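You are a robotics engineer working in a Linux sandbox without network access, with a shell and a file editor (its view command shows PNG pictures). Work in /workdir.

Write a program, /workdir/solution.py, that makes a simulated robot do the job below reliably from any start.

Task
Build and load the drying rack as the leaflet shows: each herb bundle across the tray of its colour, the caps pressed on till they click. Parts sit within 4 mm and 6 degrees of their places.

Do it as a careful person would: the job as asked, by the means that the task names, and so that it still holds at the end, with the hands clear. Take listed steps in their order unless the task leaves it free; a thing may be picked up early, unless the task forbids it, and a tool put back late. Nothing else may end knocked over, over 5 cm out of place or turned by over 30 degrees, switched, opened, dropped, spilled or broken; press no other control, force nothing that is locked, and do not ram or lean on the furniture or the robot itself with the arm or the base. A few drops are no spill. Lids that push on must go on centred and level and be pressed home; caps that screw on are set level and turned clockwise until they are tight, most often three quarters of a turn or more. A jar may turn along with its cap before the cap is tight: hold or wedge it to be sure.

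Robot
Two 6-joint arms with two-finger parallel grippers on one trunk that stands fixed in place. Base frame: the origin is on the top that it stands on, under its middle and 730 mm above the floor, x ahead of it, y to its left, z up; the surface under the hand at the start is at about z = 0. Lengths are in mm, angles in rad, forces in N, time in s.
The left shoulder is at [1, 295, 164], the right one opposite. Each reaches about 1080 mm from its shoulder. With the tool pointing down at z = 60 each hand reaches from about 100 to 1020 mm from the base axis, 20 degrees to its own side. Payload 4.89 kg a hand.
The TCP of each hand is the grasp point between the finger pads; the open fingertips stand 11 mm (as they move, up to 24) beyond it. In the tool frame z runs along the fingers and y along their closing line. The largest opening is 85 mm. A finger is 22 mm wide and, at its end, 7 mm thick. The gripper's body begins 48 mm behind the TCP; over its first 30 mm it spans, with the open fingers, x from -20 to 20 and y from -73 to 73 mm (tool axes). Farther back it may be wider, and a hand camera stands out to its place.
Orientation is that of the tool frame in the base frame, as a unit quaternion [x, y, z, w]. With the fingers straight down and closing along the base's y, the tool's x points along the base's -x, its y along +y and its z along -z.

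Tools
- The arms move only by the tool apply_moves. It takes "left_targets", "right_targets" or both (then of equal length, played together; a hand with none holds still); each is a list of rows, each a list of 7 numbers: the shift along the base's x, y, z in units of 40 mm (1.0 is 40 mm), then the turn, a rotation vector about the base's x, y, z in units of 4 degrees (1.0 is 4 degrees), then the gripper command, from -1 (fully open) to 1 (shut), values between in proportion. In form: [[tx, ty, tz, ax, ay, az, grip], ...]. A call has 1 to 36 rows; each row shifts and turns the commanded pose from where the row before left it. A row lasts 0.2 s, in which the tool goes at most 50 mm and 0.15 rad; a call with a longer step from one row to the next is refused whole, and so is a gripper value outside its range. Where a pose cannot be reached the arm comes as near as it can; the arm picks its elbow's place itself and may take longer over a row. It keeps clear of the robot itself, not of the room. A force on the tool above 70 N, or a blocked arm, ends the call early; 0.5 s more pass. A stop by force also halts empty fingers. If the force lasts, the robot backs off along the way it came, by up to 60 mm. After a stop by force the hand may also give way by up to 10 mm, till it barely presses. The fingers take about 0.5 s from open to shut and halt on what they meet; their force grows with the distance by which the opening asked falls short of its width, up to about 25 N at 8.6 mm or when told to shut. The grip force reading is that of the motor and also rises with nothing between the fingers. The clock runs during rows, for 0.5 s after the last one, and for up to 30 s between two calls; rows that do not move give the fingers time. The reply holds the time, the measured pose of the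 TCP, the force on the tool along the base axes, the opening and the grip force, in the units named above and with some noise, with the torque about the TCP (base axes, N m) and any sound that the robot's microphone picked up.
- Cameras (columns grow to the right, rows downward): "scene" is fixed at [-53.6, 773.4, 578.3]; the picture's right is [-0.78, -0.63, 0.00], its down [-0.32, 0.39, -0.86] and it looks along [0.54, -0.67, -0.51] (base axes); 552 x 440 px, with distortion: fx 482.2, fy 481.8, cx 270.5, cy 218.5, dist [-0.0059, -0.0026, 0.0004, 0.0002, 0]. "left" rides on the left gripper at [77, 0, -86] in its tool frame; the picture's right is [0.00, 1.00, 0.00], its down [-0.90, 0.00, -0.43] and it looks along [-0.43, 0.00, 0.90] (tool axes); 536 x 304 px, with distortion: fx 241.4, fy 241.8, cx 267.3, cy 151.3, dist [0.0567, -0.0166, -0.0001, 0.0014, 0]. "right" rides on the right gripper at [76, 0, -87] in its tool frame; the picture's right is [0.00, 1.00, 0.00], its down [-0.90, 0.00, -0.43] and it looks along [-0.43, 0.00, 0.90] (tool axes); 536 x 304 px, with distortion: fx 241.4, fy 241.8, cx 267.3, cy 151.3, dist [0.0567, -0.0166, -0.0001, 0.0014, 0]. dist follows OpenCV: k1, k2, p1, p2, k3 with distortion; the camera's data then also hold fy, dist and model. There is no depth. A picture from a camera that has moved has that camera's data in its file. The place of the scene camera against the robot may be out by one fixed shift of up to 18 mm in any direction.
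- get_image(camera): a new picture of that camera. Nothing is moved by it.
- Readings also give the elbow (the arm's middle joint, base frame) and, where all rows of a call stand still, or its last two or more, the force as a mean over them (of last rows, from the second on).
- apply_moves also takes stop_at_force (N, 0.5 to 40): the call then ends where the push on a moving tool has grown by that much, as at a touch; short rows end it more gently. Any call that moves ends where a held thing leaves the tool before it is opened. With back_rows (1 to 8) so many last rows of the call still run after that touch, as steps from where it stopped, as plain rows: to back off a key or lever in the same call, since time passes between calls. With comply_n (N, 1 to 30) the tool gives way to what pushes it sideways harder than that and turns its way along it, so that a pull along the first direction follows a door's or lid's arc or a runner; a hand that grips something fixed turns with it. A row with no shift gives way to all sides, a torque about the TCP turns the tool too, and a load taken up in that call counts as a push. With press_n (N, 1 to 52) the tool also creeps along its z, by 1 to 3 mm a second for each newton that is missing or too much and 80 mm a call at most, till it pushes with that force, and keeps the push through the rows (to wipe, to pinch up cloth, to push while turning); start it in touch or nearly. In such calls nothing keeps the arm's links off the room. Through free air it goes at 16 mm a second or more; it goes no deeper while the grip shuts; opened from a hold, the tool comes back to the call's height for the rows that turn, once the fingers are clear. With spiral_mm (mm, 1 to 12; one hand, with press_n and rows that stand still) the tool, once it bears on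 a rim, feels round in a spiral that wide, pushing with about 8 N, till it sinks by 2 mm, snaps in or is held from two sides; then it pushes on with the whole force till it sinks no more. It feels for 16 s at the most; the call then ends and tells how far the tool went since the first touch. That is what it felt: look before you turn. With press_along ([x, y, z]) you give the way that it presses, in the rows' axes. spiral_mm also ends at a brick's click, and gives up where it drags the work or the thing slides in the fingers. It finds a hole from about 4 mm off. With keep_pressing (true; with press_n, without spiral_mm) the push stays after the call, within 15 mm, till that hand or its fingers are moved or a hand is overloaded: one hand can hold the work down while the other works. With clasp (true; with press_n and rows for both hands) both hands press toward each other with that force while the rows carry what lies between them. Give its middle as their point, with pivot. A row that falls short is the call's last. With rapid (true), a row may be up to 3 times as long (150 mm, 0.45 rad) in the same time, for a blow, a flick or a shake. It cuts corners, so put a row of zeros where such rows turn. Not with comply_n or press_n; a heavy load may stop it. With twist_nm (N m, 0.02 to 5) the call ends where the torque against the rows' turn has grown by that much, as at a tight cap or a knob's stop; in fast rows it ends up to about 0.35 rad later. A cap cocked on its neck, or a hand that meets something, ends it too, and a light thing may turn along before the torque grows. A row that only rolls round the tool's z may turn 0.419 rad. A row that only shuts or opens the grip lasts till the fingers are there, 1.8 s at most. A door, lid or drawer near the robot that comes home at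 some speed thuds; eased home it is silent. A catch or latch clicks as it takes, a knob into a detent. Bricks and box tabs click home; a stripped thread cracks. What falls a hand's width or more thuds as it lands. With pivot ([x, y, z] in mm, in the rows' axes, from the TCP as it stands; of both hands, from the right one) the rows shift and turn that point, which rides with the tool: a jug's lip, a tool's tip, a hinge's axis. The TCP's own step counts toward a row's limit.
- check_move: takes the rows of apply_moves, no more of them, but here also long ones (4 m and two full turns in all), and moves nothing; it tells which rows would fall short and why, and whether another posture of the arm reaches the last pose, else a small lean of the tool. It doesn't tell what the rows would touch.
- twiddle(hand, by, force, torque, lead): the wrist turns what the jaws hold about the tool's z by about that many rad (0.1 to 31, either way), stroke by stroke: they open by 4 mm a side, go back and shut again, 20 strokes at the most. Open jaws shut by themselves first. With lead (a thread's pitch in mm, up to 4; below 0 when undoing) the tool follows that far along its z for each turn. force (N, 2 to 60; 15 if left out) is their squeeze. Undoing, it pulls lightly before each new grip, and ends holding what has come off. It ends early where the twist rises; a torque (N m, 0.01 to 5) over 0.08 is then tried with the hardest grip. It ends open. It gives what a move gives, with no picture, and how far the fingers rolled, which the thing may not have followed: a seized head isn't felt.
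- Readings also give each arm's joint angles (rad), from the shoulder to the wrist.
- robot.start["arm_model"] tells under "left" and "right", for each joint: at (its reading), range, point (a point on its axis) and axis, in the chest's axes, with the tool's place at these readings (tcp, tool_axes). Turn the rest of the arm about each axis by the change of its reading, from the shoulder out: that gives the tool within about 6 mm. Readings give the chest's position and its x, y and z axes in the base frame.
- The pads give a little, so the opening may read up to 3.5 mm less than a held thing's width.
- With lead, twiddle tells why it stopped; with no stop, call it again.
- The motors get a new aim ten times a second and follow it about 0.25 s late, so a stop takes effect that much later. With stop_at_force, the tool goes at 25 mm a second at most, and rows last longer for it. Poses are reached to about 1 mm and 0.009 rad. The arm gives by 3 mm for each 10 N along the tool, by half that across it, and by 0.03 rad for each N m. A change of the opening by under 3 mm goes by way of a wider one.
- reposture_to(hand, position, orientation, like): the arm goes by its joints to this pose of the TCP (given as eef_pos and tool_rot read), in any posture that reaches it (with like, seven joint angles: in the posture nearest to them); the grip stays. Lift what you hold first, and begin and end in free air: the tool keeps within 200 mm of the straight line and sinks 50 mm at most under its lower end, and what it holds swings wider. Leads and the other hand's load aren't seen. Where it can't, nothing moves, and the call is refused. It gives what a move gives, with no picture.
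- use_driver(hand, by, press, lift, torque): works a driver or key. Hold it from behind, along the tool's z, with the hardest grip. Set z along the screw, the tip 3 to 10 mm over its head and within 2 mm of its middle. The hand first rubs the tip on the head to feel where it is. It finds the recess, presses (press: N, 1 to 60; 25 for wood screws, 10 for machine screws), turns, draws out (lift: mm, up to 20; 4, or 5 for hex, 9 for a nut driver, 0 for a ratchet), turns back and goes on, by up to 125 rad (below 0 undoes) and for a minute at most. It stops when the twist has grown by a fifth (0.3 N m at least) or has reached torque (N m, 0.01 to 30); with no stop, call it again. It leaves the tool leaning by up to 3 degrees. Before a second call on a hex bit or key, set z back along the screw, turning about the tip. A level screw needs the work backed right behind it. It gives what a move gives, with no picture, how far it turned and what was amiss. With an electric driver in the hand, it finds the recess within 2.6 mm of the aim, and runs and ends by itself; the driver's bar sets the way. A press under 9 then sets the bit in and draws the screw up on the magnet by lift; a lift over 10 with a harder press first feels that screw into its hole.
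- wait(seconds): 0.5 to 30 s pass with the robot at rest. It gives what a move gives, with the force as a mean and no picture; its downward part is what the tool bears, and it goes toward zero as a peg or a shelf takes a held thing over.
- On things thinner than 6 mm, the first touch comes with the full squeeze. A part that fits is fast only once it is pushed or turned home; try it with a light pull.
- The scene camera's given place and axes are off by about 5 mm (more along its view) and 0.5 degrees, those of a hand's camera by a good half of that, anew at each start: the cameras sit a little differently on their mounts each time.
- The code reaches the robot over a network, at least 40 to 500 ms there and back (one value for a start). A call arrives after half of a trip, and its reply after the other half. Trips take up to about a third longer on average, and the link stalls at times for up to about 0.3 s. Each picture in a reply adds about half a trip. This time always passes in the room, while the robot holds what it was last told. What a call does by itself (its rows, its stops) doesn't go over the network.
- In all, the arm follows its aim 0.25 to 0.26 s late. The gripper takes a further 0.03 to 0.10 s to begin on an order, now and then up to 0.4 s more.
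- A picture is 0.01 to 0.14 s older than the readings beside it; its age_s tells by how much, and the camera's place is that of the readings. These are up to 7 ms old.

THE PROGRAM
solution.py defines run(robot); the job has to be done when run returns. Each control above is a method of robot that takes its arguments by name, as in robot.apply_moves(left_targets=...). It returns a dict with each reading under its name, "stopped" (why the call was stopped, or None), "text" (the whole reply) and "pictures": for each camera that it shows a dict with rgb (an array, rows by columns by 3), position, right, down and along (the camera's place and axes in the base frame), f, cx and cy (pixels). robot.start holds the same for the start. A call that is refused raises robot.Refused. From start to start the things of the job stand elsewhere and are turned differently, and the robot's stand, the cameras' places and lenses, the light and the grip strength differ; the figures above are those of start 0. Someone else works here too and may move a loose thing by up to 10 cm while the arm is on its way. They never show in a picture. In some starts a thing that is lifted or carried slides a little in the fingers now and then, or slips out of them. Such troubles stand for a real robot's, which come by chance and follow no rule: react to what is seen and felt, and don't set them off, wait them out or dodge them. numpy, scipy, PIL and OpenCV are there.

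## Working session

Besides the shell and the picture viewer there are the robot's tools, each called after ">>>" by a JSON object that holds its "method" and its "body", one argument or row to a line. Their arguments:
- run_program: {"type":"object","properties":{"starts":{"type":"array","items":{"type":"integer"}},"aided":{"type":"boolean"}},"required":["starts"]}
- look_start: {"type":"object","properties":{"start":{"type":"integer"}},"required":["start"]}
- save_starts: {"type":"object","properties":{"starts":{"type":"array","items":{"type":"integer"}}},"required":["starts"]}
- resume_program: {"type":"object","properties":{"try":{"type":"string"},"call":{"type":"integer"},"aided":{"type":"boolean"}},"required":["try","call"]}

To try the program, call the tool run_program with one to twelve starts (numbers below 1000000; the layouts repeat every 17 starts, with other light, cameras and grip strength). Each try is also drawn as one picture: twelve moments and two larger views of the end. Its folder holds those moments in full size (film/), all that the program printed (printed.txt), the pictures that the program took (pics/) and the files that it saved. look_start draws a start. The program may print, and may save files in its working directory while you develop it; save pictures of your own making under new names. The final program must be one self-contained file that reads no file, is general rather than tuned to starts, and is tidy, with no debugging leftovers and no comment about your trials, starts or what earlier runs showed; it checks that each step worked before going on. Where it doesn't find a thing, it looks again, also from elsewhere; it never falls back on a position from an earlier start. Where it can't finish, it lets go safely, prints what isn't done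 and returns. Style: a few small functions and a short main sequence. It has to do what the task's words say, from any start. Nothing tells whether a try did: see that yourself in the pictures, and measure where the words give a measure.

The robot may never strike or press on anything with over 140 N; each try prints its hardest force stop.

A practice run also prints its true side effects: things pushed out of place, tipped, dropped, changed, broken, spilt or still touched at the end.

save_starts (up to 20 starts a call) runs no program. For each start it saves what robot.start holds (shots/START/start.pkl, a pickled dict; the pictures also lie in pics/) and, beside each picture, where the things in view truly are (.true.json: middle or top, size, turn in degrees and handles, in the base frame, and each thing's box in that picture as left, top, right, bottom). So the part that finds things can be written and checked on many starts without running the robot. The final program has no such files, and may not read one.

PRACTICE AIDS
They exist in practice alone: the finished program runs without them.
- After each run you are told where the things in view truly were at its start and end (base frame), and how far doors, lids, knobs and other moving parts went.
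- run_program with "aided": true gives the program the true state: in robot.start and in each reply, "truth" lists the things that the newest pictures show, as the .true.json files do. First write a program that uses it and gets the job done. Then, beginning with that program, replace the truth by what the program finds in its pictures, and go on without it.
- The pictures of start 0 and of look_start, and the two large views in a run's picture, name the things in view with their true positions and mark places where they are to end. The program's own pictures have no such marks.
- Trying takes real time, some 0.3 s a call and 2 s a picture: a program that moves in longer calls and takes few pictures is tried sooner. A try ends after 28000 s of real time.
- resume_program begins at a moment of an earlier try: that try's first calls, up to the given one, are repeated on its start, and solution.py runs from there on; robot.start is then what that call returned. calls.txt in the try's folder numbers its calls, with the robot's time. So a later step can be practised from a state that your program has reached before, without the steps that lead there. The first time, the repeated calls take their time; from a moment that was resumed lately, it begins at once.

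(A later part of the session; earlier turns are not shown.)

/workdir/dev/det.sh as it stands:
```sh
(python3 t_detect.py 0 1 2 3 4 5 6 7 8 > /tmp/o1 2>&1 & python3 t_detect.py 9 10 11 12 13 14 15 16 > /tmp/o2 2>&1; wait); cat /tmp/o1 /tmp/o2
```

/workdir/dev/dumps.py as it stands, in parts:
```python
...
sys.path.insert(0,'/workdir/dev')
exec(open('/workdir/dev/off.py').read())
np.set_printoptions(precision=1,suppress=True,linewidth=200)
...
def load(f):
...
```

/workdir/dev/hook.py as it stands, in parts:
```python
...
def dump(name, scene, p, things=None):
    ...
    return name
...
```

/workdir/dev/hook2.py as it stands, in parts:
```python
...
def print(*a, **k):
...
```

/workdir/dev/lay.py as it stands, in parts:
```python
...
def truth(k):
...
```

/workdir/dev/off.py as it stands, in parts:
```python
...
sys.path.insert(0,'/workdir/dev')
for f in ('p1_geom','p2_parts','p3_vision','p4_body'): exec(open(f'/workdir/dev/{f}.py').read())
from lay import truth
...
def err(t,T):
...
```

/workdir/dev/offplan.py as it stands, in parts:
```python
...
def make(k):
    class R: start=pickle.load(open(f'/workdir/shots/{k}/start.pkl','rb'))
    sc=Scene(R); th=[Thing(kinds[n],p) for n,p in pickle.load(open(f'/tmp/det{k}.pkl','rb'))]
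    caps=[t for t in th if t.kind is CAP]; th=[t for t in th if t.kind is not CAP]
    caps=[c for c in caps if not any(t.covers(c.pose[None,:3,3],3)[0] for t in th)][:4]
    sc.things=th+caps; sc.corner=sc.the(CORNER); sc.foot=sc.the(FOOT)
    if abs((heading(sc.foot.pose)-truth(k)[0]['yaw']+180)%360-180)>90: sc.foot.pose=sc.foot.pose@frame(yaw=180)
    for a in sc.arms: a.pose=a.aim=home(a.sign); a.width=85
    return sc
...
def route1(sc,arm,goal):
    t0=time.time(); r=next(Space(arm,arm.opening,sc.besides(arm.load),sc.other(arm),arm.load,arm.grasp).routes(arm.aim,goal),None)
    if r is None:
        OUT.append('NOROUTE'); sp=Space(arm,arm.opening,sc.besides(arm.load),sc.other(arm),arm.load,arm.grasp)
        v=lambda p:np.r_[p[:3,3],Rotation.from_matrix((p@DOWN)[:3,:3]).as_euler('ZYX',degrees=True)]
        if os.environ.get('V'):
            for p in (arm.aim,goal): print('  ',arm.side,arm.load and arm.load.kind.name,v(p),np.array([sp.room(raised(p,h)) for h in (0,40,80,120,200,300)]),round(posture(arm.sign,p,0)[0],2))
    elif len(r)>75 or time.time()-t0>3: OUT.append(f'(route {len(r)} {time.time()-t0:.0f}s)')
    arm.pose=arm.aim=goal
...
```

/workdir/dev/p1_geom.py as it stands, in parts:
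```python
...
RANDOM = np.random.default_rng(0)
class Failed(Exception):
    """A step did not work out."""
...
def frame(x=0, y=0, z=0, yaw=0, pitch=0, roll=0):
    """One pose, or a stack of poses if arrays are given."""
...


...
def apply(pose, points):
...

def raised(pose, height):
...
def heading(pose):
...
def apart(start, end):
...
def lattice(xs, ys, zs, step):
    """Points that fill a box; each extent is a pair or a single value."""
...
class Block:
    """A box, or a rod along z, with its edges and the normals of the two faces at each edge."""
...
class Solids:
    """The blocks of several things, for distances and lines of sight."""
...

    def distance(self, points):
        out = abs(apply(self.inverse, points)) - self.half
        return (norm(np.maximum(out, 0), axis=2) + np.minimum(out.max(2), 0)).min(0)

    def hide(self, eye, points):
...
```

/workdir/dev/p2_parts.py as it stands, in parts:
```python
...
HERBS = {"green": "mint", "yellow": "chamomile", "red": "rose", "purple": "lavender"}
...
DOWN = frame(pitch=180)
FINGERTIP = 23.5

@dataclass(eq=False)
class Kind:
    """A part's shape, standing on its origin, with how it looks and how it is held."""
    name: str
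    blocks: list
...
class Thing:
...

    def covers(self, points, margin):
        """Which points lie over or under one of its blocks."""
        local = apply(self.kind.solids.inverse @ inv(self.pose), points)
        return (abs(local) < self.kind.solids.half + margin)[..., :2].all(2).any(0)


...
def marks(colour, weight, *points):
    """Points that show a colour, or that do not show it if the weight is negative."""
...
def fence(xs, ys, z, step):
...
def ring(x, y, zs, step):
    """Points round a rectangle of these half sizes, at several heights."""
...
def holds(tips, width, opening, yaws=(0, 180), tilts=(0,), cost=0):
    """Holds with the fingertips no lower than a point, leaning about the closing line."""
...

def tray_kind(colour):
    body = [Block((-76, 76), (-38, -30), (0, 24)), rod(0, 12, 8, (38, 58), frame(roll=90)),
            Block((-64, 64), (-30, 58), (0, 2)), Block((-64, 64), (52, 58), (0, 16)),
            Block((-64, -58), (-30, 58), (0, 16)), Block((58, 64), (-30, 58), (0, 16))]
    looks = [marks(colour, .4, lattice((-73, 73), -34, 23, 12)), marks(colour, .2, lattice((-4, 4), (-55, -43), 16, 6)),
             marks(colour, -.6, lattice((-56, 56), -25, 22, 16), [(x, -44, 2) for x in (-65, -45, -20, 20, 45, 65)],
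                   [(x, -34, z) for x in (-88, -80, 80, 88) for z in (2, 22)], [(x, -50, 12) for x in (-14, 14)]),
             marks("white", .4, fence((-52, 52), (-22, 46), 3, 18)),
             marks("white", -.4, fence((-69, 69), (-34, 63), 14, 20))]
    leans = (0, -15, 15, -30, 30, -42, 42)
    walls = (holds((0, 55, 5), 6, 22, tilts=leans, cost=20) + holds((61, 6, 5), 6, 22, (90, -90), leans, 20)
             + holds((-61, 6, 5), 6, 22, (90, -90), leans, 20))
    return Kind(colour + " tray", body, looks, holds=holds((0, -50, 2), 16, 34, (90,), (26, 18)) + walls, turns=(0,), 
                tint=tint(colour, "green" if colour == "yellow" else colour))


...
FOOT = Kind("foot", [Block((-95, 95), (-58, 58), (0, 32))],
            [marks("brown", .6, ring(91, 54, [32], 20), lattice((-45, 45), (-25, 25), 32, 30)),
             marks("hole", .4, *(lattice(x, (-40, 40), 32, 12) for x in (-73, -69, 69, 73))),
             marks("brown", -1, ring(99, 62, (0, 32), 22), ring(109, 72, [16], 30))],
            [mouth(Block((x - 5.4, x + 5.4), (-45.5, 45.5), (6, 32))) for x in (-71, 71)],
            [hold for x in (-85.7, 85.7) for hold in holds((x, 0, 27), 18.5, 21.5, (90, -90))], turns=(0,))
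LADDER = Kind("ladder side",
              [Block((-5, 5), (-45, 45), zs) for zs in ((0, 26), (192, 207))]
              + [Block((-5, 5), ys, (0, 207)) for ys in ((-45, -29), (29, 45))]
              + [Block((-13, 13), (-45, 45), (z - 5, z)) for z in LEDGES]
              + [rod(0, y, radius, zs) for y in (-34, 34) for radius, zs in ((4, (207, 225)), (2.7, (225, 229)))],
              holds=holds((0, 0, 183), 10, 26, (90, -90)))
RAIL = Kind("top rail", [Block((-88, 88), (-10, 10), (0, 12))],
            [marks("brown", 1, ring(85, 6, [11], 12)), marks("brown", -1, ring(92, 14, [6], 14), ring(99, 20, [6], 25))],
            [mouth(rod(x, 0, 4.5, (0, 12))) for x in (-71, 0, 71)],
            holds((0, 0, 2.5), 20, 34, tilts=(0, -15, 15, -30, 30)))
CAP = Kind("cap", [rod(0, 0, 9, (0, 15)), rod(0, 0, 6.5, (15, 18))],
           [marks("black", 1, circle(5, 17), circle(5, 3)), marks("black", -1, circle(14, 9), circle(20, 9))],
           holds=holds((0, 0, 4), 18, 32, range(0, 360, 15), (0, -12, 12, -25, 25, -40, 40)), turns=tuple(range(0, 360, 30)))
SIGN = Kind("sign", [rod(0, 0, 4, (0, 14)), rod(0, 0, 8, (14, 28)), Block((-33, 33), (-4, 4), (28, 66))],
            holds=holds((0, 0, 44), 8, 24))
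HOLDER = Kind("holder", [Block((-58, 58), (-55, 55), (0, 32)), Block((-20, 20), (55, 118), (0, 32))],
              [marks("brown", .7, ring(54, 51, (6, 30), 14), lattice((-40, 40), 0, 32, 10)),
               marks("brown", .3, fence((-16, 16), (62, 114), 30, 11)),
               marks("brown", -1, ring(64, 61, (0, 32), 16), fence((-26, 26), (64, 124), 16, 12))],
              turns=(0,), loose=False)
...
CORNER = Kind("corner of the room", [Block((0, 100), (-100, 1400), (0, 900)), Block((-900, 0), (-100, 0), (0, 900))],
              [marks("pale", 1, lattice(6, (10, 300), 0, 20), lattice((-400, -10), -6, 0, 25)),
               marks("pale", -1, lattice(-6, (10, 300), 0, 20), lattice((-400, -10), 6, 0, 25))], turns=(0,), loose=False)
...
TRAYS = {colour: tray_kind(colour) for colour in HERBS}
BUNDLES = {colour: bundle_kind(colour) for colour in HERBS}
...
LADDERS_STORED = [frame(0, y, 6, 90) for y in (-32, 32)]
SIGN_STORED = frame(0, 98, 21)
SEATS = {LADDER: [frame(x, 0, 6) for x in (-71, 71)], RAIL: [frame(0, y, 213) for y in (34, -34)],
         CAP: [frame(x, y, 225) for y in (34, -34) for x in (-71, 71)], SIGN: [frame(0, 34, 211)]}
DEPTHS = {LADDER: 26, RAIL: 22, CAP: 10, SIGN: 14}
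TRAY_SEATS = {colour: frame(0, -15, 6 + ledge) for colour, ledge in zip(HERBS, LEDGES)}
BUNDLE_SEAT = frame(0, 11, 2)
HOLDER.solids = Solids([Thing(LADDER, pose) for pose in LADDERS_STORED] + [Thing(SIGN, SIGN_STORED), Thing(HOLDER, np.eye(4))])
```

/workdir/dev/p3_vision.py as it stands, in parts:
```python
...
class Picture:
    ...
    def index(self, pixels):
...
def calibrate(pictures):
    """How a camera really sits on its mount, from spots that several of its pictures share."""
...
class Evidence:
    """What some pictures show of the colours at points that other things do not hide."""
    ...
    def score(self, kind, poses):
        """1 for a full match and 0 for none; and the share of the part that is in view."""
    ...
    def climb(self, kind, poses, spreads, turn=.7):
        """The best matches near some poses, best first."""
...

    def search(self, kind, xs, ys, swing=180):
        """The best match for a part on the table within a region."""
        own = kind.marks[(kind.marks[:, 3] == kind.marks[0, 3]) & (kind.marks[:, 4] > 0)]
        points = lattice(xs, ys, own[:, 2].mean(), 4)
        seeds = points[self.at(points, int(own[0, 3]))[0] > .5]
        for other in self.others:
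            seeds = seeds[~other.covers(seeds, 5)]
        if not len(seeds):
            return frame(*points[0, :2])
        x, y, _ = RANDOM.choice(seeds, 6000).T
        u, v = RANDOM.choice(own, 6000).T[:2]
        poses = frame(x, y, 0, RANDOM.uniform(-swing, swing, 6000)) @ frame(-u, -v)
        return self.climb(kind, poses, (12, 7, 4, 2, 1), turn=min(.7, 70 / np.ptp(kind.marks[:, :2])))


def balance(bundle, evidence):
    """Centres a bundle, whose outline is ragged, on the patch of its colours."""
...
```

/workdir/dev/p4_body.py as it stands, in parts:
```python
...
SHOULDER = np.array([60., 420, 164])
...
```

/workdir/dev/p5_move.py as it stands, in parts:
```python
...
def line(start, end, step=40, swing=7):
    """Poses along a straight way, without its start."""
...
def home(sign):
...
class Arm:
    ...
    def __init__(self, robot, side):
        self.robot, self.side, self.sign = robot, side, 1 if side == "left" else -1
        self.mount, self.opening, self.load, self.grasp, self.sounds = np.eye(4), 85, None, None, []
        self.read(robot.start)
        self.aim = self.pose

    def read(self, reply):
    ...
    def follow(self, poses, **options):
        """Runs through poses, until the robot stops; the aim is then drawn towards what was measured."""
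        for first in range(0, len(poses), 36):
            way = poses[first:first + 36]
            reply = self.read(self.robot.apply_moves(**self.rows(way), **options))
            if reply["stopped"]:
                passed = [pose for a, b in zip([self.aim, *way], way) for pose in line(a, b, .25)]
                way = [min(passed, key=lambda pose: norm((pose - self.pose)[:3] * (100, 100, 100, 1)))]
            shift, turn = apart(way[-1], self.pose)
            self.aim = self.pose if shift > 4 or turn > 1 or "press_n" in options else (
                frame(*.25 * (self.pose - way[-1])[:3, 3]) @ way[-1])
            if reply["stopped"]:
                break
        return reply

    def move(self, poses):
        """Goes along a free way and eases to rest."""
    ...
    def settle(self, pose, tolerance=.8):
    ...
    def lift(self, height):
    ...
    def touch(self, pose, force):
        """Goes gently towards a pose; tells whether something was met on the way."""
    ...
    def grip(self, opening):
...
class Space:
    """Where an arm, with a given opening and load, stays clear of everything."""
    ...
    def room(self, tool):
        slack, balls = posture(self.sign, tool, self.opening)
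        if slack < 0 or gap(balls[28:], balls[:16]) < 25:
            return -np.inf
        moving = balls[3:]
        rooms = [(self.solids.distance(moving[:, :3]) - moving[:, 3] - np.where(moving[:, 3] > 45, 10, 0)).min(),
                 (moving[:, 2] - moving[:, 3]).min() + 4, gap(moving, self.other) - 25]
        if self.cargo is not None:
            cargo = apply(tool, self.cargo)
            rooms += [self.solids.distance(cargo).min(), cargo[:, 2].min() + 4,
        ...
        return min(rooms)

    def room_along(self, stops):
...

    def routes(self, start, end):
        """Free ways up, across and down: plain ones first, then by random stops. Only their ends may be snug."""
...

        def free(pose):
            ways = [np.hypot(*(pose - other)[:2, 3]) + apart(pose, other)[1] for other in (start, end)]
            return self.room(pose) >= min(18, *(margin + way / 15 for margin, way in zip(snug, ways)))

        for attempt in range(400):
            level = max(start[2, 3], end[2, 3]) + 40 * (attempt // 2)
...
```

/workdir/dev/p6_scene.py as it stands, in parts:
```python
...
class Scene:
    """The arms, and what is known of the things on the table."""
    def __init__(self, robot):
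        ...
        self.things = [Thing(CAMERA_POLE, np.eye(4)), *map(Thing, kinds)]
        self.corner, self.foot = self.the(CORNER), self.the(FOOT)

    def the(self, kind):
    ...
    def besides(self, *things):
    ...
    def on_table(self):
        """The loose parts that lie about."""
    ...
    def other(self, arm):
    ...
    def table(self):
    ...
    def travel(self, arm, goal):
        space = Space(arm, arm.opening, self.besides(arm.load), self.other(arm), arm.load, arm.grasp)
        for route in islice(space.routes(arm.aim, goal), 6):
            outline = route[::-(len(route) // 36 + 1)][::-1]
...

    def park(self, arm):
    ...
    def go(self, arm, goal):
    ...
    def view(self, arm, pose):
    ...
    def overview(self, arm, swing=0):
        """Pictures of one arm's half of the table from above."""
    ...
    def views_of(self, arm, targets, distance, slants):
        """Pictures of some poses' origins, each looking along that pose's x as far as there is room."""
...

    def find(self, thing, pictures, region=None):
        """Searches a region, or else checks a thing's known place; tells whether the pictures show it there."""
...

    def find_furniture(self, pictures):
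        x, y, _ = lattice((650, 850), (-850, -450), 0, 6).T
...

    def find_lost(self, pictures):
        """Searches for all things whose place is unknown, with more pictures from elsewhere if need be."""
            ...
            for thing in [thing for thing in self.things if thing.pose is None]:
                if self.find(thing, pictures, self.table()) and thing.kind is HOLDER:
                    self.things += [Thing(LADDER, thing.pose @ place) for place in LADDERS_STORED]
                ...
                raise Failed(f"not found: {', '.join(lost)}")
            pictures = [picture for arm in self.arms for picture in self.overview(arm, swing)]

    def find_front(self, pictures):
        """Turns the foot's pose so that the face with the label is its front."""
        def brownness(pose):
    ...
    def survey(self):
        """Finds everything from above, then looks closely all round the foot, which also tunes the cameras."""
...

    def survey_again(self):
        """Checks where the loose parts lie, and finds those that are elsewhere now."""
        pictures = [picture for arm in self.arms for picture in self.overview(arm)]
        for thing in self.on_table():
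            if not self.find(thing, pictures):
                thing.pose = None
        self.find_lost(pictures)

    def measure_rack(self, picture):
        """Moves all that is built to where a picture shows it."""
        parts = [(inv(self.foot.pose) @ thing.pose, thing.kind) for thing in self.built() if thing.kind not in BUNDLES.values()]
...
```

View /tmp/a.png

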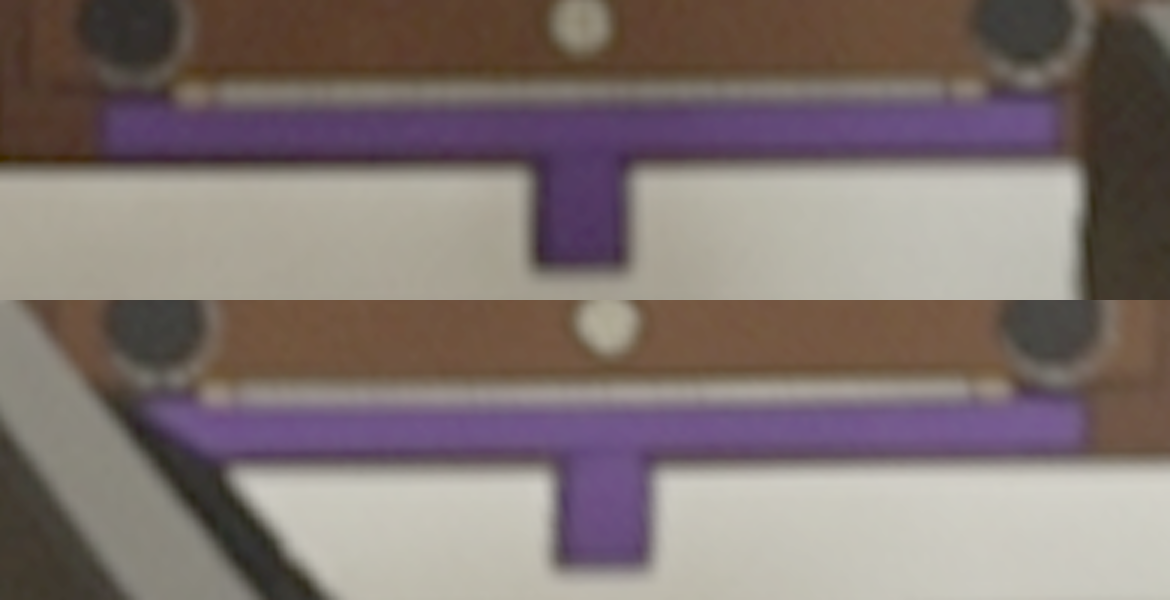

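```bash
cd /workdir/dev; python3 - <<'E'
import re
s=open('p2_parts.py').read()
a=s.index("\n    def covers"); b=s.index("\n\n@dataclass(eq=False)\nclass Hold")
s=s[:a]+'''
    def distance(self, points):
        return self.kind.solids.distance(apply(inv(self.pose), points))
'''+s[b:]
s=s.replace("frame(0, -15, 6 + ledge)","frame(0, -17, 6 + ledge)").replace("BUNDLE_SEAT = frame(0, 11, 2)","BUNDLE_SEAT = frame(0, 11, 3)")
s=s.replace("Block((-64, 64), (-30, 58), (0, 2))","Block((-64, 64), (-30, 58), (0, 3))")
s=s.replace("marks(colour, .4, lattice((-73, 73), -34, 23, 12)), marks(colour, .2,","marks(colour, .55, lattice((-73, 73), -34, 23, 12)), marks(colour, .25,")
s=s.replace("marks(colour, -.6,","marks(colour, -.75,").replace('marks("white", .4, fence((-52, 52), (-22, 46), 3, 18))','marks("white", .2, fence((-52, 52), (-22, 46), 4, 18))').replace('marks("white", -.4, fence((-69','marks("white", -.25, fence((-69')
s=s.replace("(0, 55, 5), 6","(0, 55, 6), 6").replace("(61, 6, 5), 6","(61, 6, 6), 6").replace("(-61, 6, 5), 6","(-61, 6, 6), 6")
s=s.replace("holds=holds((0, -50, 2), 16, 34, (90,), (26, 18)) + walls, turns=(0,), \n","holds=KNOB_HOLDS + walls, turns=(0,),\n")
s=s.replace('''def tray_kind(colour):''','''KNOB_HOLDS = holds((0, -50, 2), 16, 34, (90,), (18, 22, 26, 30))


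def tray_kind(colour):''')
s=s.replace("holds=holds((0, 0, 44), 8, 24))","holds=holds((0, 0, 44), 8, 24), turns=(0,))")
open('p2_parts.py','w').write(s)

s=open('p3_vision.py').read()
s=s.replace("seeds = seeds[~other.covers(seeds, 5)]","seeds = seeds[other.distance(seeds) > 5]")
s=s.replace("def search(self, kind, xs, ys, swing=180):","def search(self, kind, xs, ys):").replace("RANDOM.uniform(-swing, swing, 6000)","RANDOM.uniform(-180, 180, 6000)")
open('p3_vision.py','w').write(s)

s=open('p5_move.py').read()
s=s.replace('''            if reply["stopped"]:
                break
        return reply
''','''            if self.load and self.width < self.held_width / 2:
                fallen, self.load.pose, self.load = self.load, None, None
                raise Failed(f"the {fallen.kind.name} slipped out of the fingers")
            if reply["stopped"]:
                break
        return reply
''')
s=s.replace('''        self.mount, self.opening, self.load, self.grasp, self.sounds = np.eye(4), 85, None, None, []
''','''        self.mount, self.opening, self.sounds = np.eye(4), 85, []
        self.load = self.grasp = self.held_width = self.origin = None
''')
s=s.replace('''        rooms = [(self.solids''','''        rooms = [3 + 150 * slack, (self.solids''')
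s=s.replace("def routes(self, start, end):","def routes(self, start, end, attempts):").replace("for attempt in range(400):","for attempt in range(attempts):")
s=s.replace("return self.room(pose) >= min(18, *(margin","return self.room(pose) >= min(18 if attempt < 300 else 10, *(margin")
open('p5_move.py','w').write(s)

s=open('p6_scene.py').read()
s=s.replace("space.routes(arm.aim, goal), 6)","space.routes(arm.aim, goal, 2000), 6)")
s=s.replace("        self.corner, self.foot = self.the(CORNER), self.the(FOOT)\n","        self.corner, self.foot, self.mirages = self.the(CORNER), self.the(FOOT), []\n")
a=s.index("    def find(self, thing"); b=s.index("    def find_furniture")
s=s[:a]+'''    def find(self, thing, pictures):
        """Refines a thing's pose, or searches for it if that is unknown; tells whether the pictures show it."""
        kind, known, others = thing.kind, thing.pose, self.besides(thing)
        evidence = Evidence(pictures, others)
        if known is None:
            thing.pose = Evidence(pictures, others + self.mirages).search(kind, *self.table())
        if kind in BUNDLES.values():
            balance(thing, evidence)
        elif fit(thing, pictures, others, reach=5 if known is None else 12) < .4 and not kind.tint:
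            thing.pose = known
            return False
        (score,), (seen,) = evidence.score(kind, thing.pose[None]) if len(kind.marks) else ([1], [1])
        if score < .4 or seen < .5:
            thing.pose = known
        return thing.pose is not known

    def forget(self, thing):
        """Gives up a part's place; a cap that was not there is not looked for there again at once."""
        if thing.kind is CAP:
            self.mirages.append(copy(thing))
        if len(thing.kind.marks):
            thing.pose = None

'''+s[b:]
s=s.replace("if self.find(thing, pictures, self.table()) and thing.kind is HOLDER:","if self.find(thing, pictures) and thing.kind is HOLDER:")
s=s.replace('''            pictures = [picture for arm in self.arms for picture in self.overview(arm, swing)]
''','''            pictures = [picture for arm in self.arms for picture in self.overview(arm, swing)]
            if swing == 80:
                self.mirages.clear()
''')
a=s.index("    def survey_again"); b=s.index("    def measure_rack")
s=s[:a]+'''    def survey_again(self):
        """Checks where the loose parts lie, and finds those that are elsewhere now."""
        pictures = [picture for arm in self.arms for picture in self.overview(arm)]
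        for thing in self.on_table():
            _, (seen,) = Evidence(pictures, self.besides(thing)).score(thing.kind, thing.pose[None])
            if seen > .6 and not self.find(thing, pictures):
                thing.pose = None
        self.find_lost(pictures)

'''+s[b:]
open('p6_scene.py','w').write(s)
E
cat > p7_hand.py <<'E'
# ---------------------------------------------------------------- handling

HOVER = 70


@dataclass
class Plan:
    """Which arm takes a part by which hold, and the part's last poses on the way to its place."""
    arm: Arm
    hold: Hold
    way: np.ndarray
    cost: float = 0


def from_above(pose):
    return np.array([raised(pose, HOVER), pose])


def options(arms, thing, ways, things, holds=None, count=40):
    """Plans for bringing a part along one of some ways among other things, the most comfortable first."""
    space = cache(lambda arm, opening: Space(arm, opening, things))

    @cache
    def room_to_take(arm, hold):
        take = thing.pose @ hold.pose
        if space(arm, hold.opening).room(take) < 1 or space(arm, 85).room(raised(take, HOVER)) < 1:
            return 0
        return space(arm, hold.opening).room_along(from_above(take))

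    def effort(plan):
        base = SHOULDER[:2] * (1, plan.arm.sign)
        return (plan.hold.cost + sum(abs(norm(pose[:2, 3] - base) - 400) for pose in (thing.pose, plan.way[-1])) / 40
                + np.arccos(np.clip(thing.pose[:3, 0] @ plan.way[-1, :3, 0], -1, 1)))

    def rated(plans):
        for plan in plans:
            if (first := room_to_take(plan.arm, plan.hold)) >= 1:
                if (last := space(plan.arm, plan.hold.opening).room_along(plan.way @ plan.hold.pose)) >= 1:
                    plan.cost = effort(plan) + sum(100 / (2 + min(room, 15)) for room in (first, last))
                    yield plan

    plans = [Plan(arm, hold, way @ frame(yaw=turn))
             for arm, hold, way, turn in product(arms, holds or thing.kind.holds, ways, thing.kind.turns)]
    return sorted(islice(rated(sorted(plans, key=effort)), count), key=lambda plan: plan.cost)


def choose(arms, thing, ways, things, holds=None):
    """The best of the options for which the arm also has a way there, across and back; or None."""
    def passable(plan):
        arm, tool = plan.arm, plan.hold.pose
        start, end = raised(thing.pose @ tool, HOVER), plan.way[0] @ tool
        empty, loaded = Space(arm, 85, things), Space(arm, plan.hold.width, things, None, thing, inv(tool))
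        legs = (loaded, start, end), (empty, home(arm.sign), start), (empty, end, home(arm.sign))
        return all(next(space.routes(a, b, 120), None) for space, a, b in legs)

    return next(filter(passable, options(arms, thing, ways, things, holds)[:6]), None)


def grasp(scene, thing, plan):
    """Looks at a part from close by and closes the fingers on it."""
    arm, hold = plan.arm, plan.hold
    if not scene.find(thing, [scene.view(arm, raised(thing.pose @ hold.pose, HOVER))]):
        scene.forget(thing)
        raise Failed(f"the {thing.kind.name} is not where it was")
    take = thing.pose @ hold.pose
    arm.grip(hold.opening)
    arm.settle(raised(take, 32))
    if arm.touch(take, 5) and apart(arm.pose, take)[0] > 3:
        raise Failed(f"the fingers met something at the {thing.kind.name}")
    arm.settle(take)
    arm.grip(0)
    if abs(arm.width - hold.width) > 4:
        arm.grip(hold.opening)
        raise Failed(f"the fingers did not get the {thing.kind.name}")
    arm.load, arm.grasp, arm.held_width, arm.origin = thing, inv(hold.pose), arm.width, thing.pose


def release(arm):
    arm.load = None
    arm.grip(round(arm.held_width) + 14)


def carry(scene, thing, plan):
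    """Picks a part up and takes it to the start of its way."""
    grasp(scene, thing, plan)
    plan.arm.lift(HOVER)
    scene.go(plan.arm, plan.way[0] @ plan.hold.pose)


def measure_load(scene, arm, picture):
    """Finds how a part lies in the fingers, which let it slide between them only."""
    agreement = fit(arm.load, [picture], scene.besides(arm.load), (2, .3, 1.5, .2, 2, .2), inv(arm.grasp))
    arm.grasp = inv(arm.pose) @ arm.load.pose
    return agreement


def bring(arm, pose):
    arm.settle(pose @ inv(arm.grasp))


def set_down(arm, goal):
    """Lowers a carried part until it rests, lets go and rises."""
    thing = arm.load
    bring(arm, raised(goal, 30))
    arm.touch(raised(goal, -1) @ inv(arm.grasp), 3)
    if thing.pose[2, 3] > goal[2, 3] + 8:
        raise Failed(f"something is under the {thing.kind.name}")
    release(arm)
    thing.pose = frame(*thing.pose[:2, 3], goal[2, 3], heading(thing.pose))
    arm.lift(HOVER)


def free_spots(scene, thing, near, avoid=()):
    """Places on the table with room for a thing, the nearest to a pose first."""
    (_, far), (right, left) = scene.table()
    x, y, yaw = RANDOM.uniform((150, right + 100, -180), (far - 100, left - 100, 180), (4000, 3)).T
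    solids = Solids([*scene.besides(thing), *avoid])
    for pose in frame(x, y, 0, yaw)[np.argsort(np.hypot(x - near[0, 3], y - near[1, 3]))]:
        if solids.distance(apply(pose, thing.kind.hull)).min() > 20:
            yield pose


def shift(scene, thing, spots):
    """Moves a thing to an easy one among the first of some spots."""
    while ways := [from_above(spot) for spot in islice(spots, 6)]:
        if plan := choose(scene.arms, thing, ways, scene.besides(thing)):
            carry(scene, thing, plan)
            return set_down(plan.arm, plan.way[-1])
    raise Failed(f"the {thing.kind.name} cannot be moved aside")


def free_up(scene, thing):
    """Moves a loose neighbour away if that keeps the fingers from a part."""
    def reachable(*ignored):
        return choose(scene.arms, thing, [from_above(thing.pose)], scene.besides(thing, *ignored))

    if not reachable():
        neighbours = sorted(scene.on_table(), key=lambda other: apart(thing.pose, other.pose)[0])[1:4]
        if not (other := next(filter(reachable, neighbours), None)):
            scene.forget(thing)
            raise Failed(f"the {thing.kind.name} is out of reach")
        shift(scene, other, free_spots(scene, other, other.pose, [Thing(HOLDER, thing.pose)]))


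def stage(scene, thing, ways, holds=None, suits=lambda spot: True):
    """Moves a part to a spot from where it can be taken along one of some ways with ease."""
    free_up(scene, thing)
    things = scene.besides(thing)
    rated = [(plan.cost, spot) for spot in islice(free_spots(scene, thing, (thing.pose + ways[0][0]) / 2), 500)
             for plan in options(scene.arms, Thing(thing.kind, spot), ways, things, holds, 1)]
    shift(scene, thing, (spot for _, spot in sorted(rated, key=lambda pair: pair[0])
                         if suits(spot) and choose(scene.arms, Thing(thing.kind, spot), ways, things, holds)))


def plan_for(scene, thing, ways, holds=None):
    """A plan for a part, which is first freed or put within reach if need be."""
    for help_out in (free_up, lambda *arguments: stage(*arguments, ways, holds), None):
        if plan := choose(scene.arms, thing, ways, scene.besides(thing), holds):
            return plan
        if help_out and thing in scene.on_table():
            help_out(scene, thing)
    raise Failed(f"there is no way for the {thing.kind.name}")


def thread(scene, arm, seat, depth):
    """Feels for the opening under a carried part, round its seat in the foot's frame, and lowers the part into it."""
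    for count in range(36):
        if count % 6 == 0:
            bring(arm, scene.foot.pose @ raised(seat, depth + 14))
            picture = scene.picture(arm)
            scene.measure_rack(picture)
            measure_load(scene, arm, picture)
        radius = .5 * np.sqrt(count)
        goal = scene.foot.pose @ seat @ frame(radius * np.cos(2.4 * count), radius * np.sin(2.4 * count))
        bring(arm, raised(goal, depth + 4))
        arm.touch(raised(goal, -3) @ inv(arm.grasp), 3)
        if arm.load.pose[2, 3] < seat[2, 3] + depth - 6:
            return
        arm.lift(4)
    raise Failed(f"the {arm.load.kind.name} does not go in")


E
cat > p8_job.py <<'E'
# ---------------------------------------------------------------- the job

def tray_way(foot, colour):
    return foot @ TRAY_SEATS[colour] @ frame(0, (-100, 0, 0), (10, 10, 0))


def with_frame(scene, foot):
    """What will stand on the table when the trays go in, apart from the loose parts."""
    return ([thing for thing in scene.besides() if not thing.kind.loose or thing.kind is SIGN] + [Thing(FOOT, foot)]
            + [Thing(kind, foot @ seat) for kind in (LADDER, RAIL, CAP) for seat in SEATS[kind]])


def loadable(scene, foot, margin):
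    """Whether every tray could be slid into a rack that stands there."""
    things, tray = with_frame(scene, foot), Thing(TRAYS["green"])

    def fits(arm, knob, way):
        return (Space(arm, knob.opening, things, None, tray, inv(knob.pose)).room(way[0] @ knob.pose) > margin
                and Space(arm, knob.opening, things).room_along(way @ knob.pose) > margin)

    return all(any(fits(arm, knob, tray_way(foot, colour)) for arm in scene.arms for knob in KNOB_HOLDS) for colour in HERBS)


def turning_plan(scene):
    """How to drag and turn the foot so that its front is free, and which loose parts lie in the way of that."""
    foot, choices = scene.foot, []
    for x, y, turn in RANDOM.uniform((-130, -130, -190), (70, 130, 190), (1200, 3)):
        way = np.array([foot.pose, *frame(x, y) @ foot.pose @ frame(yaw=np.linspace(0, turn, 13))])
        swept = np.vstack(apply(np.array([*line(*way[:2], 15), *way]), ring(95, 58, [9], 15)))
        in_way = [thing for thing in scene.besides(foot) if thing.distance(swept).min() < 7]
        if all(thing.kind.loose for thing in in_way):
            choices.append((100 * len(in_way) + np.hypot(x, y) + abs(turn) / 4, way, in_way))
    for _, way, in_way in sorted(choices, key=lambda choice: choice[0]):
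        if loadable(scene, way[-1], 10) and (plans := options(scene.arms, foot, [way], scene.besides(foot, *in_way))):
            return plans[0], in_way
    raise Failed("there is no room to turn the foot")


def place_foot(scene):
    """The foot stays where it is, unless its front has no room for the trays."""
    foot = scene.foot
    if not loadable(scene, foot.pose, 4):
        plan, in_way = turning_plan(scene)
        for thing in in_way:
            shift(scene, thing, free_spots(scene, thing, thing.pose, [Thing(FOOT, pose) for pose in plan.way]))
        grasp(scene, foot, plan)
        stops = [foot.pose, *plan.way[1:]]
        plan.arm.move([pose @ plan.hold.pose for a, b in zip(stops, stops[1:]) for pose in line(a, b, 8, 3)])
        plan.arm.load = None
        plan.arm.grip(plan.hold.opening)
        plan.arm.lift(HOVER)
        foot.pose = plan.way[-1]
        if not scene.find(foot, [scene.view(plan.arm, plan.arm.aim)]):
            raise Failed("the foot is not where it should be")
    foot.built = True


def clear_round_rack(scene):
    """Moves parts that the finished rack would put out of reach, as far as the hands get at them now."""
    rack = with_frame(scene, scene.foot.pose) + [Thing(TRAYS[colour], scene.foot.pose @ TRAY_SEATS[colour]) for colour in HERBS]

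    def reachable(thing, pose, things):
        return options(scene.arms, Thing(thing.kind, pose), [from_above(pose)], things, count=1)

    for thing in scene.on_table():
        if not reachable(thing, thing.pose, rack) and reachable(thing, thing.pose, scene.besides(thing)):
            spots = free_spots(scene, thing, thing.pose, rack + [Thing(FOOT, scene.foot.pose @ frame(y=y)) for y in (-90, 70)])
            shift(scene, thing, (spot for spot in spots if reachable(thing, spot, rack)))


def mount(scene, kind, seat):
    """A part goes into or onto its seat; a cap is pressed until it clicks."""
    thing = scene.the(kind)
    plan = plan_for(scene, thing, [from_above(scene.foot.pose @ seat)])
    arm, seat = plan.arm, inv(scene.foot.pose) @ plan.way[-1]
    carry(scene, thing, plan)
    arm.sounds.clear()
    thread(scene, arm, seat, DEPTHS[kind])
    for force in (6, 10) if kind is CAP else (6,):
        if not clicked(arm):
            arm.touch(raised(arm.aim, -12), force)
    if thing.pose[2, 3] > seat[2, 3] + 4:
        raise Failed(f"the {kind.name} is stuck above its seat")
    release(arm)
    thing.pose, thing.built = scene.foot.pose @ seat, True
    arm.lift(HOVER)
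    if kind is CAP and not clicked(arm):
        press_cap(arm, thing)


def clicked(arm):
    return arm.sounds[-1:] in (["snap"], ["click"])


def press_cap(arm, cap):
    """Presses on a cap with the shut fingertips until it clicks."""
    top = frame(*cap.pose[:2, 3], cap.pose[2, 3] + 18 + FINGERTIP, heading(arm.aim) + 180) @ DOWN
    arm.grip(0)
    arm.settle(raised(top, 15))
    for force in (8, 14, 22):
        if not clicked(arm):
            arm.touch(raised(top, -8), force)
    arm.lift(HOVER)


def look_at_rack(scene, arm, height):
    """Measures the rack from its front, and returns the picture."""
    front = scene.foot.pose @ frame(0, -45, height, 90)
    for picture in chained(scene.views_of(each, [front], 230, (50, 35, 20)) for each in (arm, scene.other(arm))):
        if scene.measure_rack(picture) > .4:
            return picture
    raise Failed("the rack is not where it was")


def chained(groups):
    return (item for group in groups for item in group)


def lies_true(tray, bundle):
    offset = inv(tray.pose @ BUNDLE_SEAT) @ bundle.pose
    return norm(offset[:2, 3]) < 2 and abs(offset[1, 0]) < .05


def lay_bundle(scene, tray, bundle):
    """A bundle goes across the middle of its tray."""
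    plan = plan_for(scene, bundle, [from_above(tray.pose @ BUNDLE_SEAT)])
    arm, seat = plan.arm, inv(tray.pose) @ plan.way[-1]
    carry(scene, bundle, plan)
    if not scene.find(tray, [scene.picture(arm)]):
        raise Failed(f"the {tray.kind.name} is not where it was")
    set_down(arm, tray.pose @ seat)
    pictures = [scene.view(arm, arm.aim)]
    if not (scene.find(tray, pictures) and scene.find(bundle, pictures)):
        raise Failed(f"the {bundle.kind.name} is not seen in its tray")


def fill_tray(scene, colour):
    """A tray is put within easy reach, if need be, and gets its bundle."""
    tray, bundle = scene.the(TRAYS[colour]), scene.the(BUNDLES[colour])
    ways = [tray_way(scene.foot.pose, colour)]

    def fillable(pose):
        laid = Thing(bundle.kind, pose @ BUNDLE_SEAT)
        return choose(scene.arms, laid, [from_above(laid.pose)], [*scene.besides(tray, bundle), Thing(tray.kind, pose)])

    if not (choose(scene.arms, tray, ways, scene.besides(tray), KNOB_HOLDS) and fillable(tray.pose)):
        stage(scene, tray, ways, KNOB_HOLDS, fillable)
    for _ in range(3):
        if not lies_true(tray, bundle):
            lay_bundle(scene, tray, bundle)


def slide_in(scene, colour):
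    """A filled tray goes by its knob onto its ledges."""
    tray, bundle = scene.the(TRAYS[colour]), scene.the(BUNDLES[colour])
    plan = plan_for(scene, tray, [tray_way(scene.foot.pose, colour)], KNOB_HOLDS)
    arm = plan.arm
    look_at_rack(scene, arm, TRAY_SEATS[colour][2, 3])
    outside, inside, seat = plan.way = tray_way(scene.foot.pose, colour)
    carry(scene, tray, plan)
    bundle.pose = None
    measure_load(scene, arm, scene.picture(arm))
    bring(arm, outside)
    if arm.touch(inside @ inv(arm.grasp), 2.5) and apart(tray.pose, inside)[0] > 3:
        bring(arm, outside)
        raise Failed(f"the {tray.kind.name} caught on the rack")
    arm.touch(raised(seat, -1) @ inv(arm.grasp), 3)
    release(arm)
    arm.move(line(arm.aim, outside @ plan.hold.pose, 15))
    tray.pose, tray.built, bundle.pose, bundle.built = seat, True, seat @ BUNDLE_SEAT, True
    picture = look_at_rack(scene, arm, seat[2, 3])
    probe = copy(tray); scene.things.remove(tray); scene.find(probe, [picture]); scene.things.append(tray)


def load_tray(scene, colour):
    fill_tray(scene, colour)
    slide_in(scene, colour)


def put_back(scene, arm):
    """Returns a part to where it was taken from, or else lowers it where it is."""
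    try:
        arm.lift(30)
        scene.go(arm, raised(arm.origin, HOVER) @ inv(arm.grasp))
        set_down(arm, arm.origin)
    except Failed:
        if arm.load:
            arm.touch(raised(arm.aim, -arm.load.pose[2, 3]), 3)
            scene.forget(arm.load)
            release(arm)


def free_hands(scene):
    for arm in scene.arms:
        if arm.load:
            put_back(scene, arm)
        if arm.pose[2, 3] < 300:
            arm.lift(40)


def persist(scene, step, *arguments):
    for remaining in (3, 2, 1, 0):
        try:
            return step(scene, *arguments)
        except Failed as trouble:
            if not remaining:
                raise
            print(f"Trying again: {trouble}")
            free_hands(scene)
            scene.survey_again()


def run(robot):
    scene = Scene(robot)
    try:
        scene.survey()
        persist(scene, place_foot)
        for kind in (LADDER, RAIL, CAP):
            persist(scene, clear_round_rack)
            for seat in SEATS[kind]:
                persist(scene, mount, kind, seat)
        for colour in HERBS:
            persist(scene, load_tray, colour)
        persist(scene, mount, SIGN, *SEATS[SIGN])
        for arm in scene.arms:
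            scene.park(arm)
        print("The rack is built and loaded.")
    except Failed as trouble:
        print(f"Not finished: {trouble}")
E
cat > t_detect.py <<'E'
exec(open('/workdir/dev/off.py').read())
for f in ('p5_move','p6_scene'): exec(open(f'/workdir/dev/{f}.py').read())
_fit=fit; AG=[0]
def fit(*a,**k): AG[0]=_fit(*a,**k); return AG[0]
for k in [int(a) for a in sys.argv[1:]]:
    t0=time.time(); P=survey(k); T=truth(k); out=[]
    for ps in (P[:4],P[4:]): ps[0].arm.mount=calibrate(ps)
    class R: start=pickle.load(open(f'/workdir/shots/{k}/start.pkl','rb'))
    sc=Scene(R); sc.find_furniture(P); sc.things.append(Thing(CAP))
    for t in [t for t in sc.things if t.pose is None]:
        ok=sc.find(t,P)
        if not ok: out.append(f'{t.kind.name[:3]} NO/{AG[0]*10:.0f}'); continue
        (s,),_=Evidence(P,sc.besides(t)).score(t.kind,t.pose[None]); e=err(t,T)
        if t.kind is CAP or norm(e)>3.5 or s<.6 or (AG[0]<.55 and not t.kind.tint): out.append(f"{t.kind.name[:3]} {s*10:.0f}/{AG[0]*10:.0f}"+('?' if e is None else f"({norm(e[:2]):.0f},{abs(e[2]):.0f})"))
        if t.kind is HOLDER: sc.things+=[Thing(LADDER,t.pose@s) for s in LADDERS_STORED]+[Thing(SIGN,t.pose@SIGN_STORED)]
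    pickle.dump([(t.kind.name,t.pose) for t in sc.besides()],open(f'/tmp/det{k}.pkl','wb'))
    print(k,f'{time.time()-t0:.0f}s',' '.join(out),flush=True)
E
bash det.sh
```

```text
0 13s hol 8/4(0,0) cap 6/7? cap 6/7(1,0) cap 6/7(1,0) cap 5/7? cap NO/5
1 12s foo 8/5(2,0) hol 8/5(0,0) cap 6/7? cap 6/7(1,0) cap 6/7(2,0) cap 6/7? cap NO/4
2 12s hol NO/4 cap 7/8(1,0) cap 6/8(2,0) cap 6/8? cap 5/8(1,0) cap NO/5
3 12s ros 6/2(4,1) hol 9/5(1,0) cap 7/6(3,0) cap 7/7(2,0) cap 7/7(1,0) cap NO/3 cap NO/2
4 10s cap 8/8(1,0) cap 8/8(1,0) cap 8/8(1,0) cap 6/8(0,0) cap NO/6
5 10s hol 8/5(0,0) cap 8/8(2,0) cap 8/8? cap 7/9(2,0) cap 7/8(1,0) cap NO/2
6 10s ros 6/3(4,1) hol 8/5(1,0) cap 7/8? cap 6/8? cap 7/8(1,0) cap NO/5 cap NO/5
7 10s hol 7/4(1,179) cap 8/9(1,0) cap 5/5(484,0) cap 7/9(2,0) cap 7/9(1,0) cap 7/9(1,0)
8 9s foo 6/5(1,0) top 9/5(0,0) hol NO/4 cap 7/6? cap 7/6(2,0) cap 7/6? cap 7/7(1,0) cap NO/4
9 13s hol 8/5(1,0) cap 7/9(0,0) cap 7/9(0,0) cap 7/5? cap 7/9(2,0) cap 7/9?
10 12s hol 8/5(2,0) cap 6/8? cap 6/8? cap 5/8(1,0) cap 4/8(2,0) cap NO/3
11 13s ros 7/2(4,0) cap 7/7? cap 7/8(1,0) cap 6/8(1,0) cap NO/5 cap NO/5
12 12s min 9/2(4,0) hol 8/5(1,0) cap 7/9(1,0) cap 7/9? cap 7/8(1,0) cap 6/9(1,0) cap NO/6
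13 11s cap 8/9(0,0) cap 6/9? cap 6/9? cap 6/9(1,0) cap NO/5
14 10s min 9/3(4,0) top 9/5(1,0) hol 8/4(2,1) cap 9/8(1,0) cap 8/8(1,0) cap 8/8(0,0) cap 7/6(1,0) cap 5/6(259,0)
15 10s hol 7/5(1,0) cap 7/8? cap 7/7(2,0) cap 7/8? cap 6/8(0,0) cap NO/5
16 10s hol 8/5(1,0) cap 8/7? cap 8/7? cap 8/7(1,0) cap NO/4 cap NO/3
```

```bash
cd /workdir/dev; python3 - <<'E'
s=open('p6_scene.py').read()
a=s.index("    def find(self, thing"); b=s.index("    def forget")
s=s[:a]+'''    def confirm(self, thing, pictures, reach):
        """Refines a thing's pose, and tells whether the pictures show it there."""
        kind, others = thing.kind, self.besides(thing)
        evidence = Evidence(pictures, others)
        if kind in BUNDLES.values():
            balance(thing, evidence)
        elif fit(thing, pictures, others, reach=reach) < .55 and kind in (CAP, LADDER, SIGN):
            return False
        (score,), (seen,) = evidence.score(kind, thing.pose[None]) if len(kind.marks) else ([1], [1])
        return score > .4 and seen > .5

    def find(self, thing, pictures):
        """Checks a thing's place, or searches for it if that is unknown; tells whether it was found."""
        known, rejected = thing.pose, []
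        if known is not None and self.confirm(thing, pictures, 12):
            return True
        while known is None and len(rejected) < 4:
            thing.pose = Evidence(pictures, self.besides(thing) + self.mirages + rejected).search(thing.kind, *self.table())
            if self.confirm(thing, pictures, 5):
                return True
            rejected.append(copy(thing))
        thing.pose = known
        return False

'''+s[b:]
open('p6_scene.py','w').write(s)
s=open('p3_vision.py').read()
s=s.replace('''        return self.climb(kind, poses, (12, 7, 4, 2, 1), turn=min(.7, 70 / np.ptp(kind.marks[:, :2])))
''','''        turn = min(.7, 70 / np.ptp(kind.marks[:, :2]))
        best = self.climb(kind, poses, (12, 7, 4, 2), turn)
        return self.climb(kind, best @ frame(yaw=(0, 90, 180, 270)), (2, 1), turn)
''')
open('p3_vision.py','w').write(s)
E
bash det.sh
```

```text
0 14s hol 8/4(0,0) cap 7/7? cap 6/7(1,0) cap 6/7(1,0) cap 5/7? cap NO/2
1 12s foo 8/5(2,0) hol 8/5(0,0) cap 6/7? cap 6/7(1,0) cap 6/7(2,0) cap 6/7? cap NO/5
2 14s hol 7/4(1,0) cap 7/8(1,0) cap 6/8(1,0) cap 6/8? cap 5/8(1,0) cap NO/6
3 15s ros 6/2(4,1) hol 9/5(1,0) cap 8/6(3,0) cap 7/7(2,0) cap 7/7(1,0) cap 6/7(2,0) cap NO/4
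4 15s cap 8/8(0,0) cap 8/8(1,0) cap 8/8(1,0) cap 6/9(1,0) cap NO/5
5 15s hol 8/5(0,0) cap 8/8? cap 8/8(2,0) cap 7/9(2,0) cap 7/8(1,0) cap NO/6
6 15s ros 7/3(4,1) hol 8/5(1,0) cap 7/8? cap 6/8? cap 6/8(1,0) cap 4/8(0,0) cap NO/5
7 14s hol 7/5(1,0) cap 8/9(1,0) cap 7/9(2,0) cap 7/9(1,0) cap 7/9(1,0) cap NO/6
8 10s foo 6/5(1,0) top 9/5(0,0) hol 9/4(2,0) cap 8/6? cap 7/6? cap 7/6(2,0) cap 7/6(1,0) cap NO/2
9 15s hol 7/4(1,0) cap 7/9(0,0) cap 7/9(1,0) cap 7/9(2,0) cap 6/9? cap NO/7
10 13s hol 8/5(2,0) cap 6/8? cap 6/8? cap 4/8(1,0) cap 5/8(2,0) cap NO/3
11 16s ros 7/2(4,0) cap 7/7? cap 7/8(1,0) cap 6/8(1,0) cap NO/2 cap 4/9?
12 15s min 9/2(4,1) hol 8/5(1,0) cap 7/9(1,0) cap 7/9? cap 7/8(1,0) cap 6/9(1,0) cap NO/3
13 15s cap 8/9(0,0) cap 7/9(1,0) cap 6/9? cap 6/9? cap NO/4
14 15s min 9/3(4,0) top 9/5(1,0) hol 8/4(2,1) cap 9/8(1,0) cap 8/8(1,0) cap 8/8(1,0) cap 7/6(1,0) cap NO/5
15 15s hol 7/5(1,0) cap 8/8? cap 7/7(2,0) cap 7/8? cap 7/8(0,0) cap NO/5
16 12s hol 8/5(1,0) cap 8/7? cap 8/7? cap 8/7(1,0) cap 6/7(1,0) cap NO/5
```

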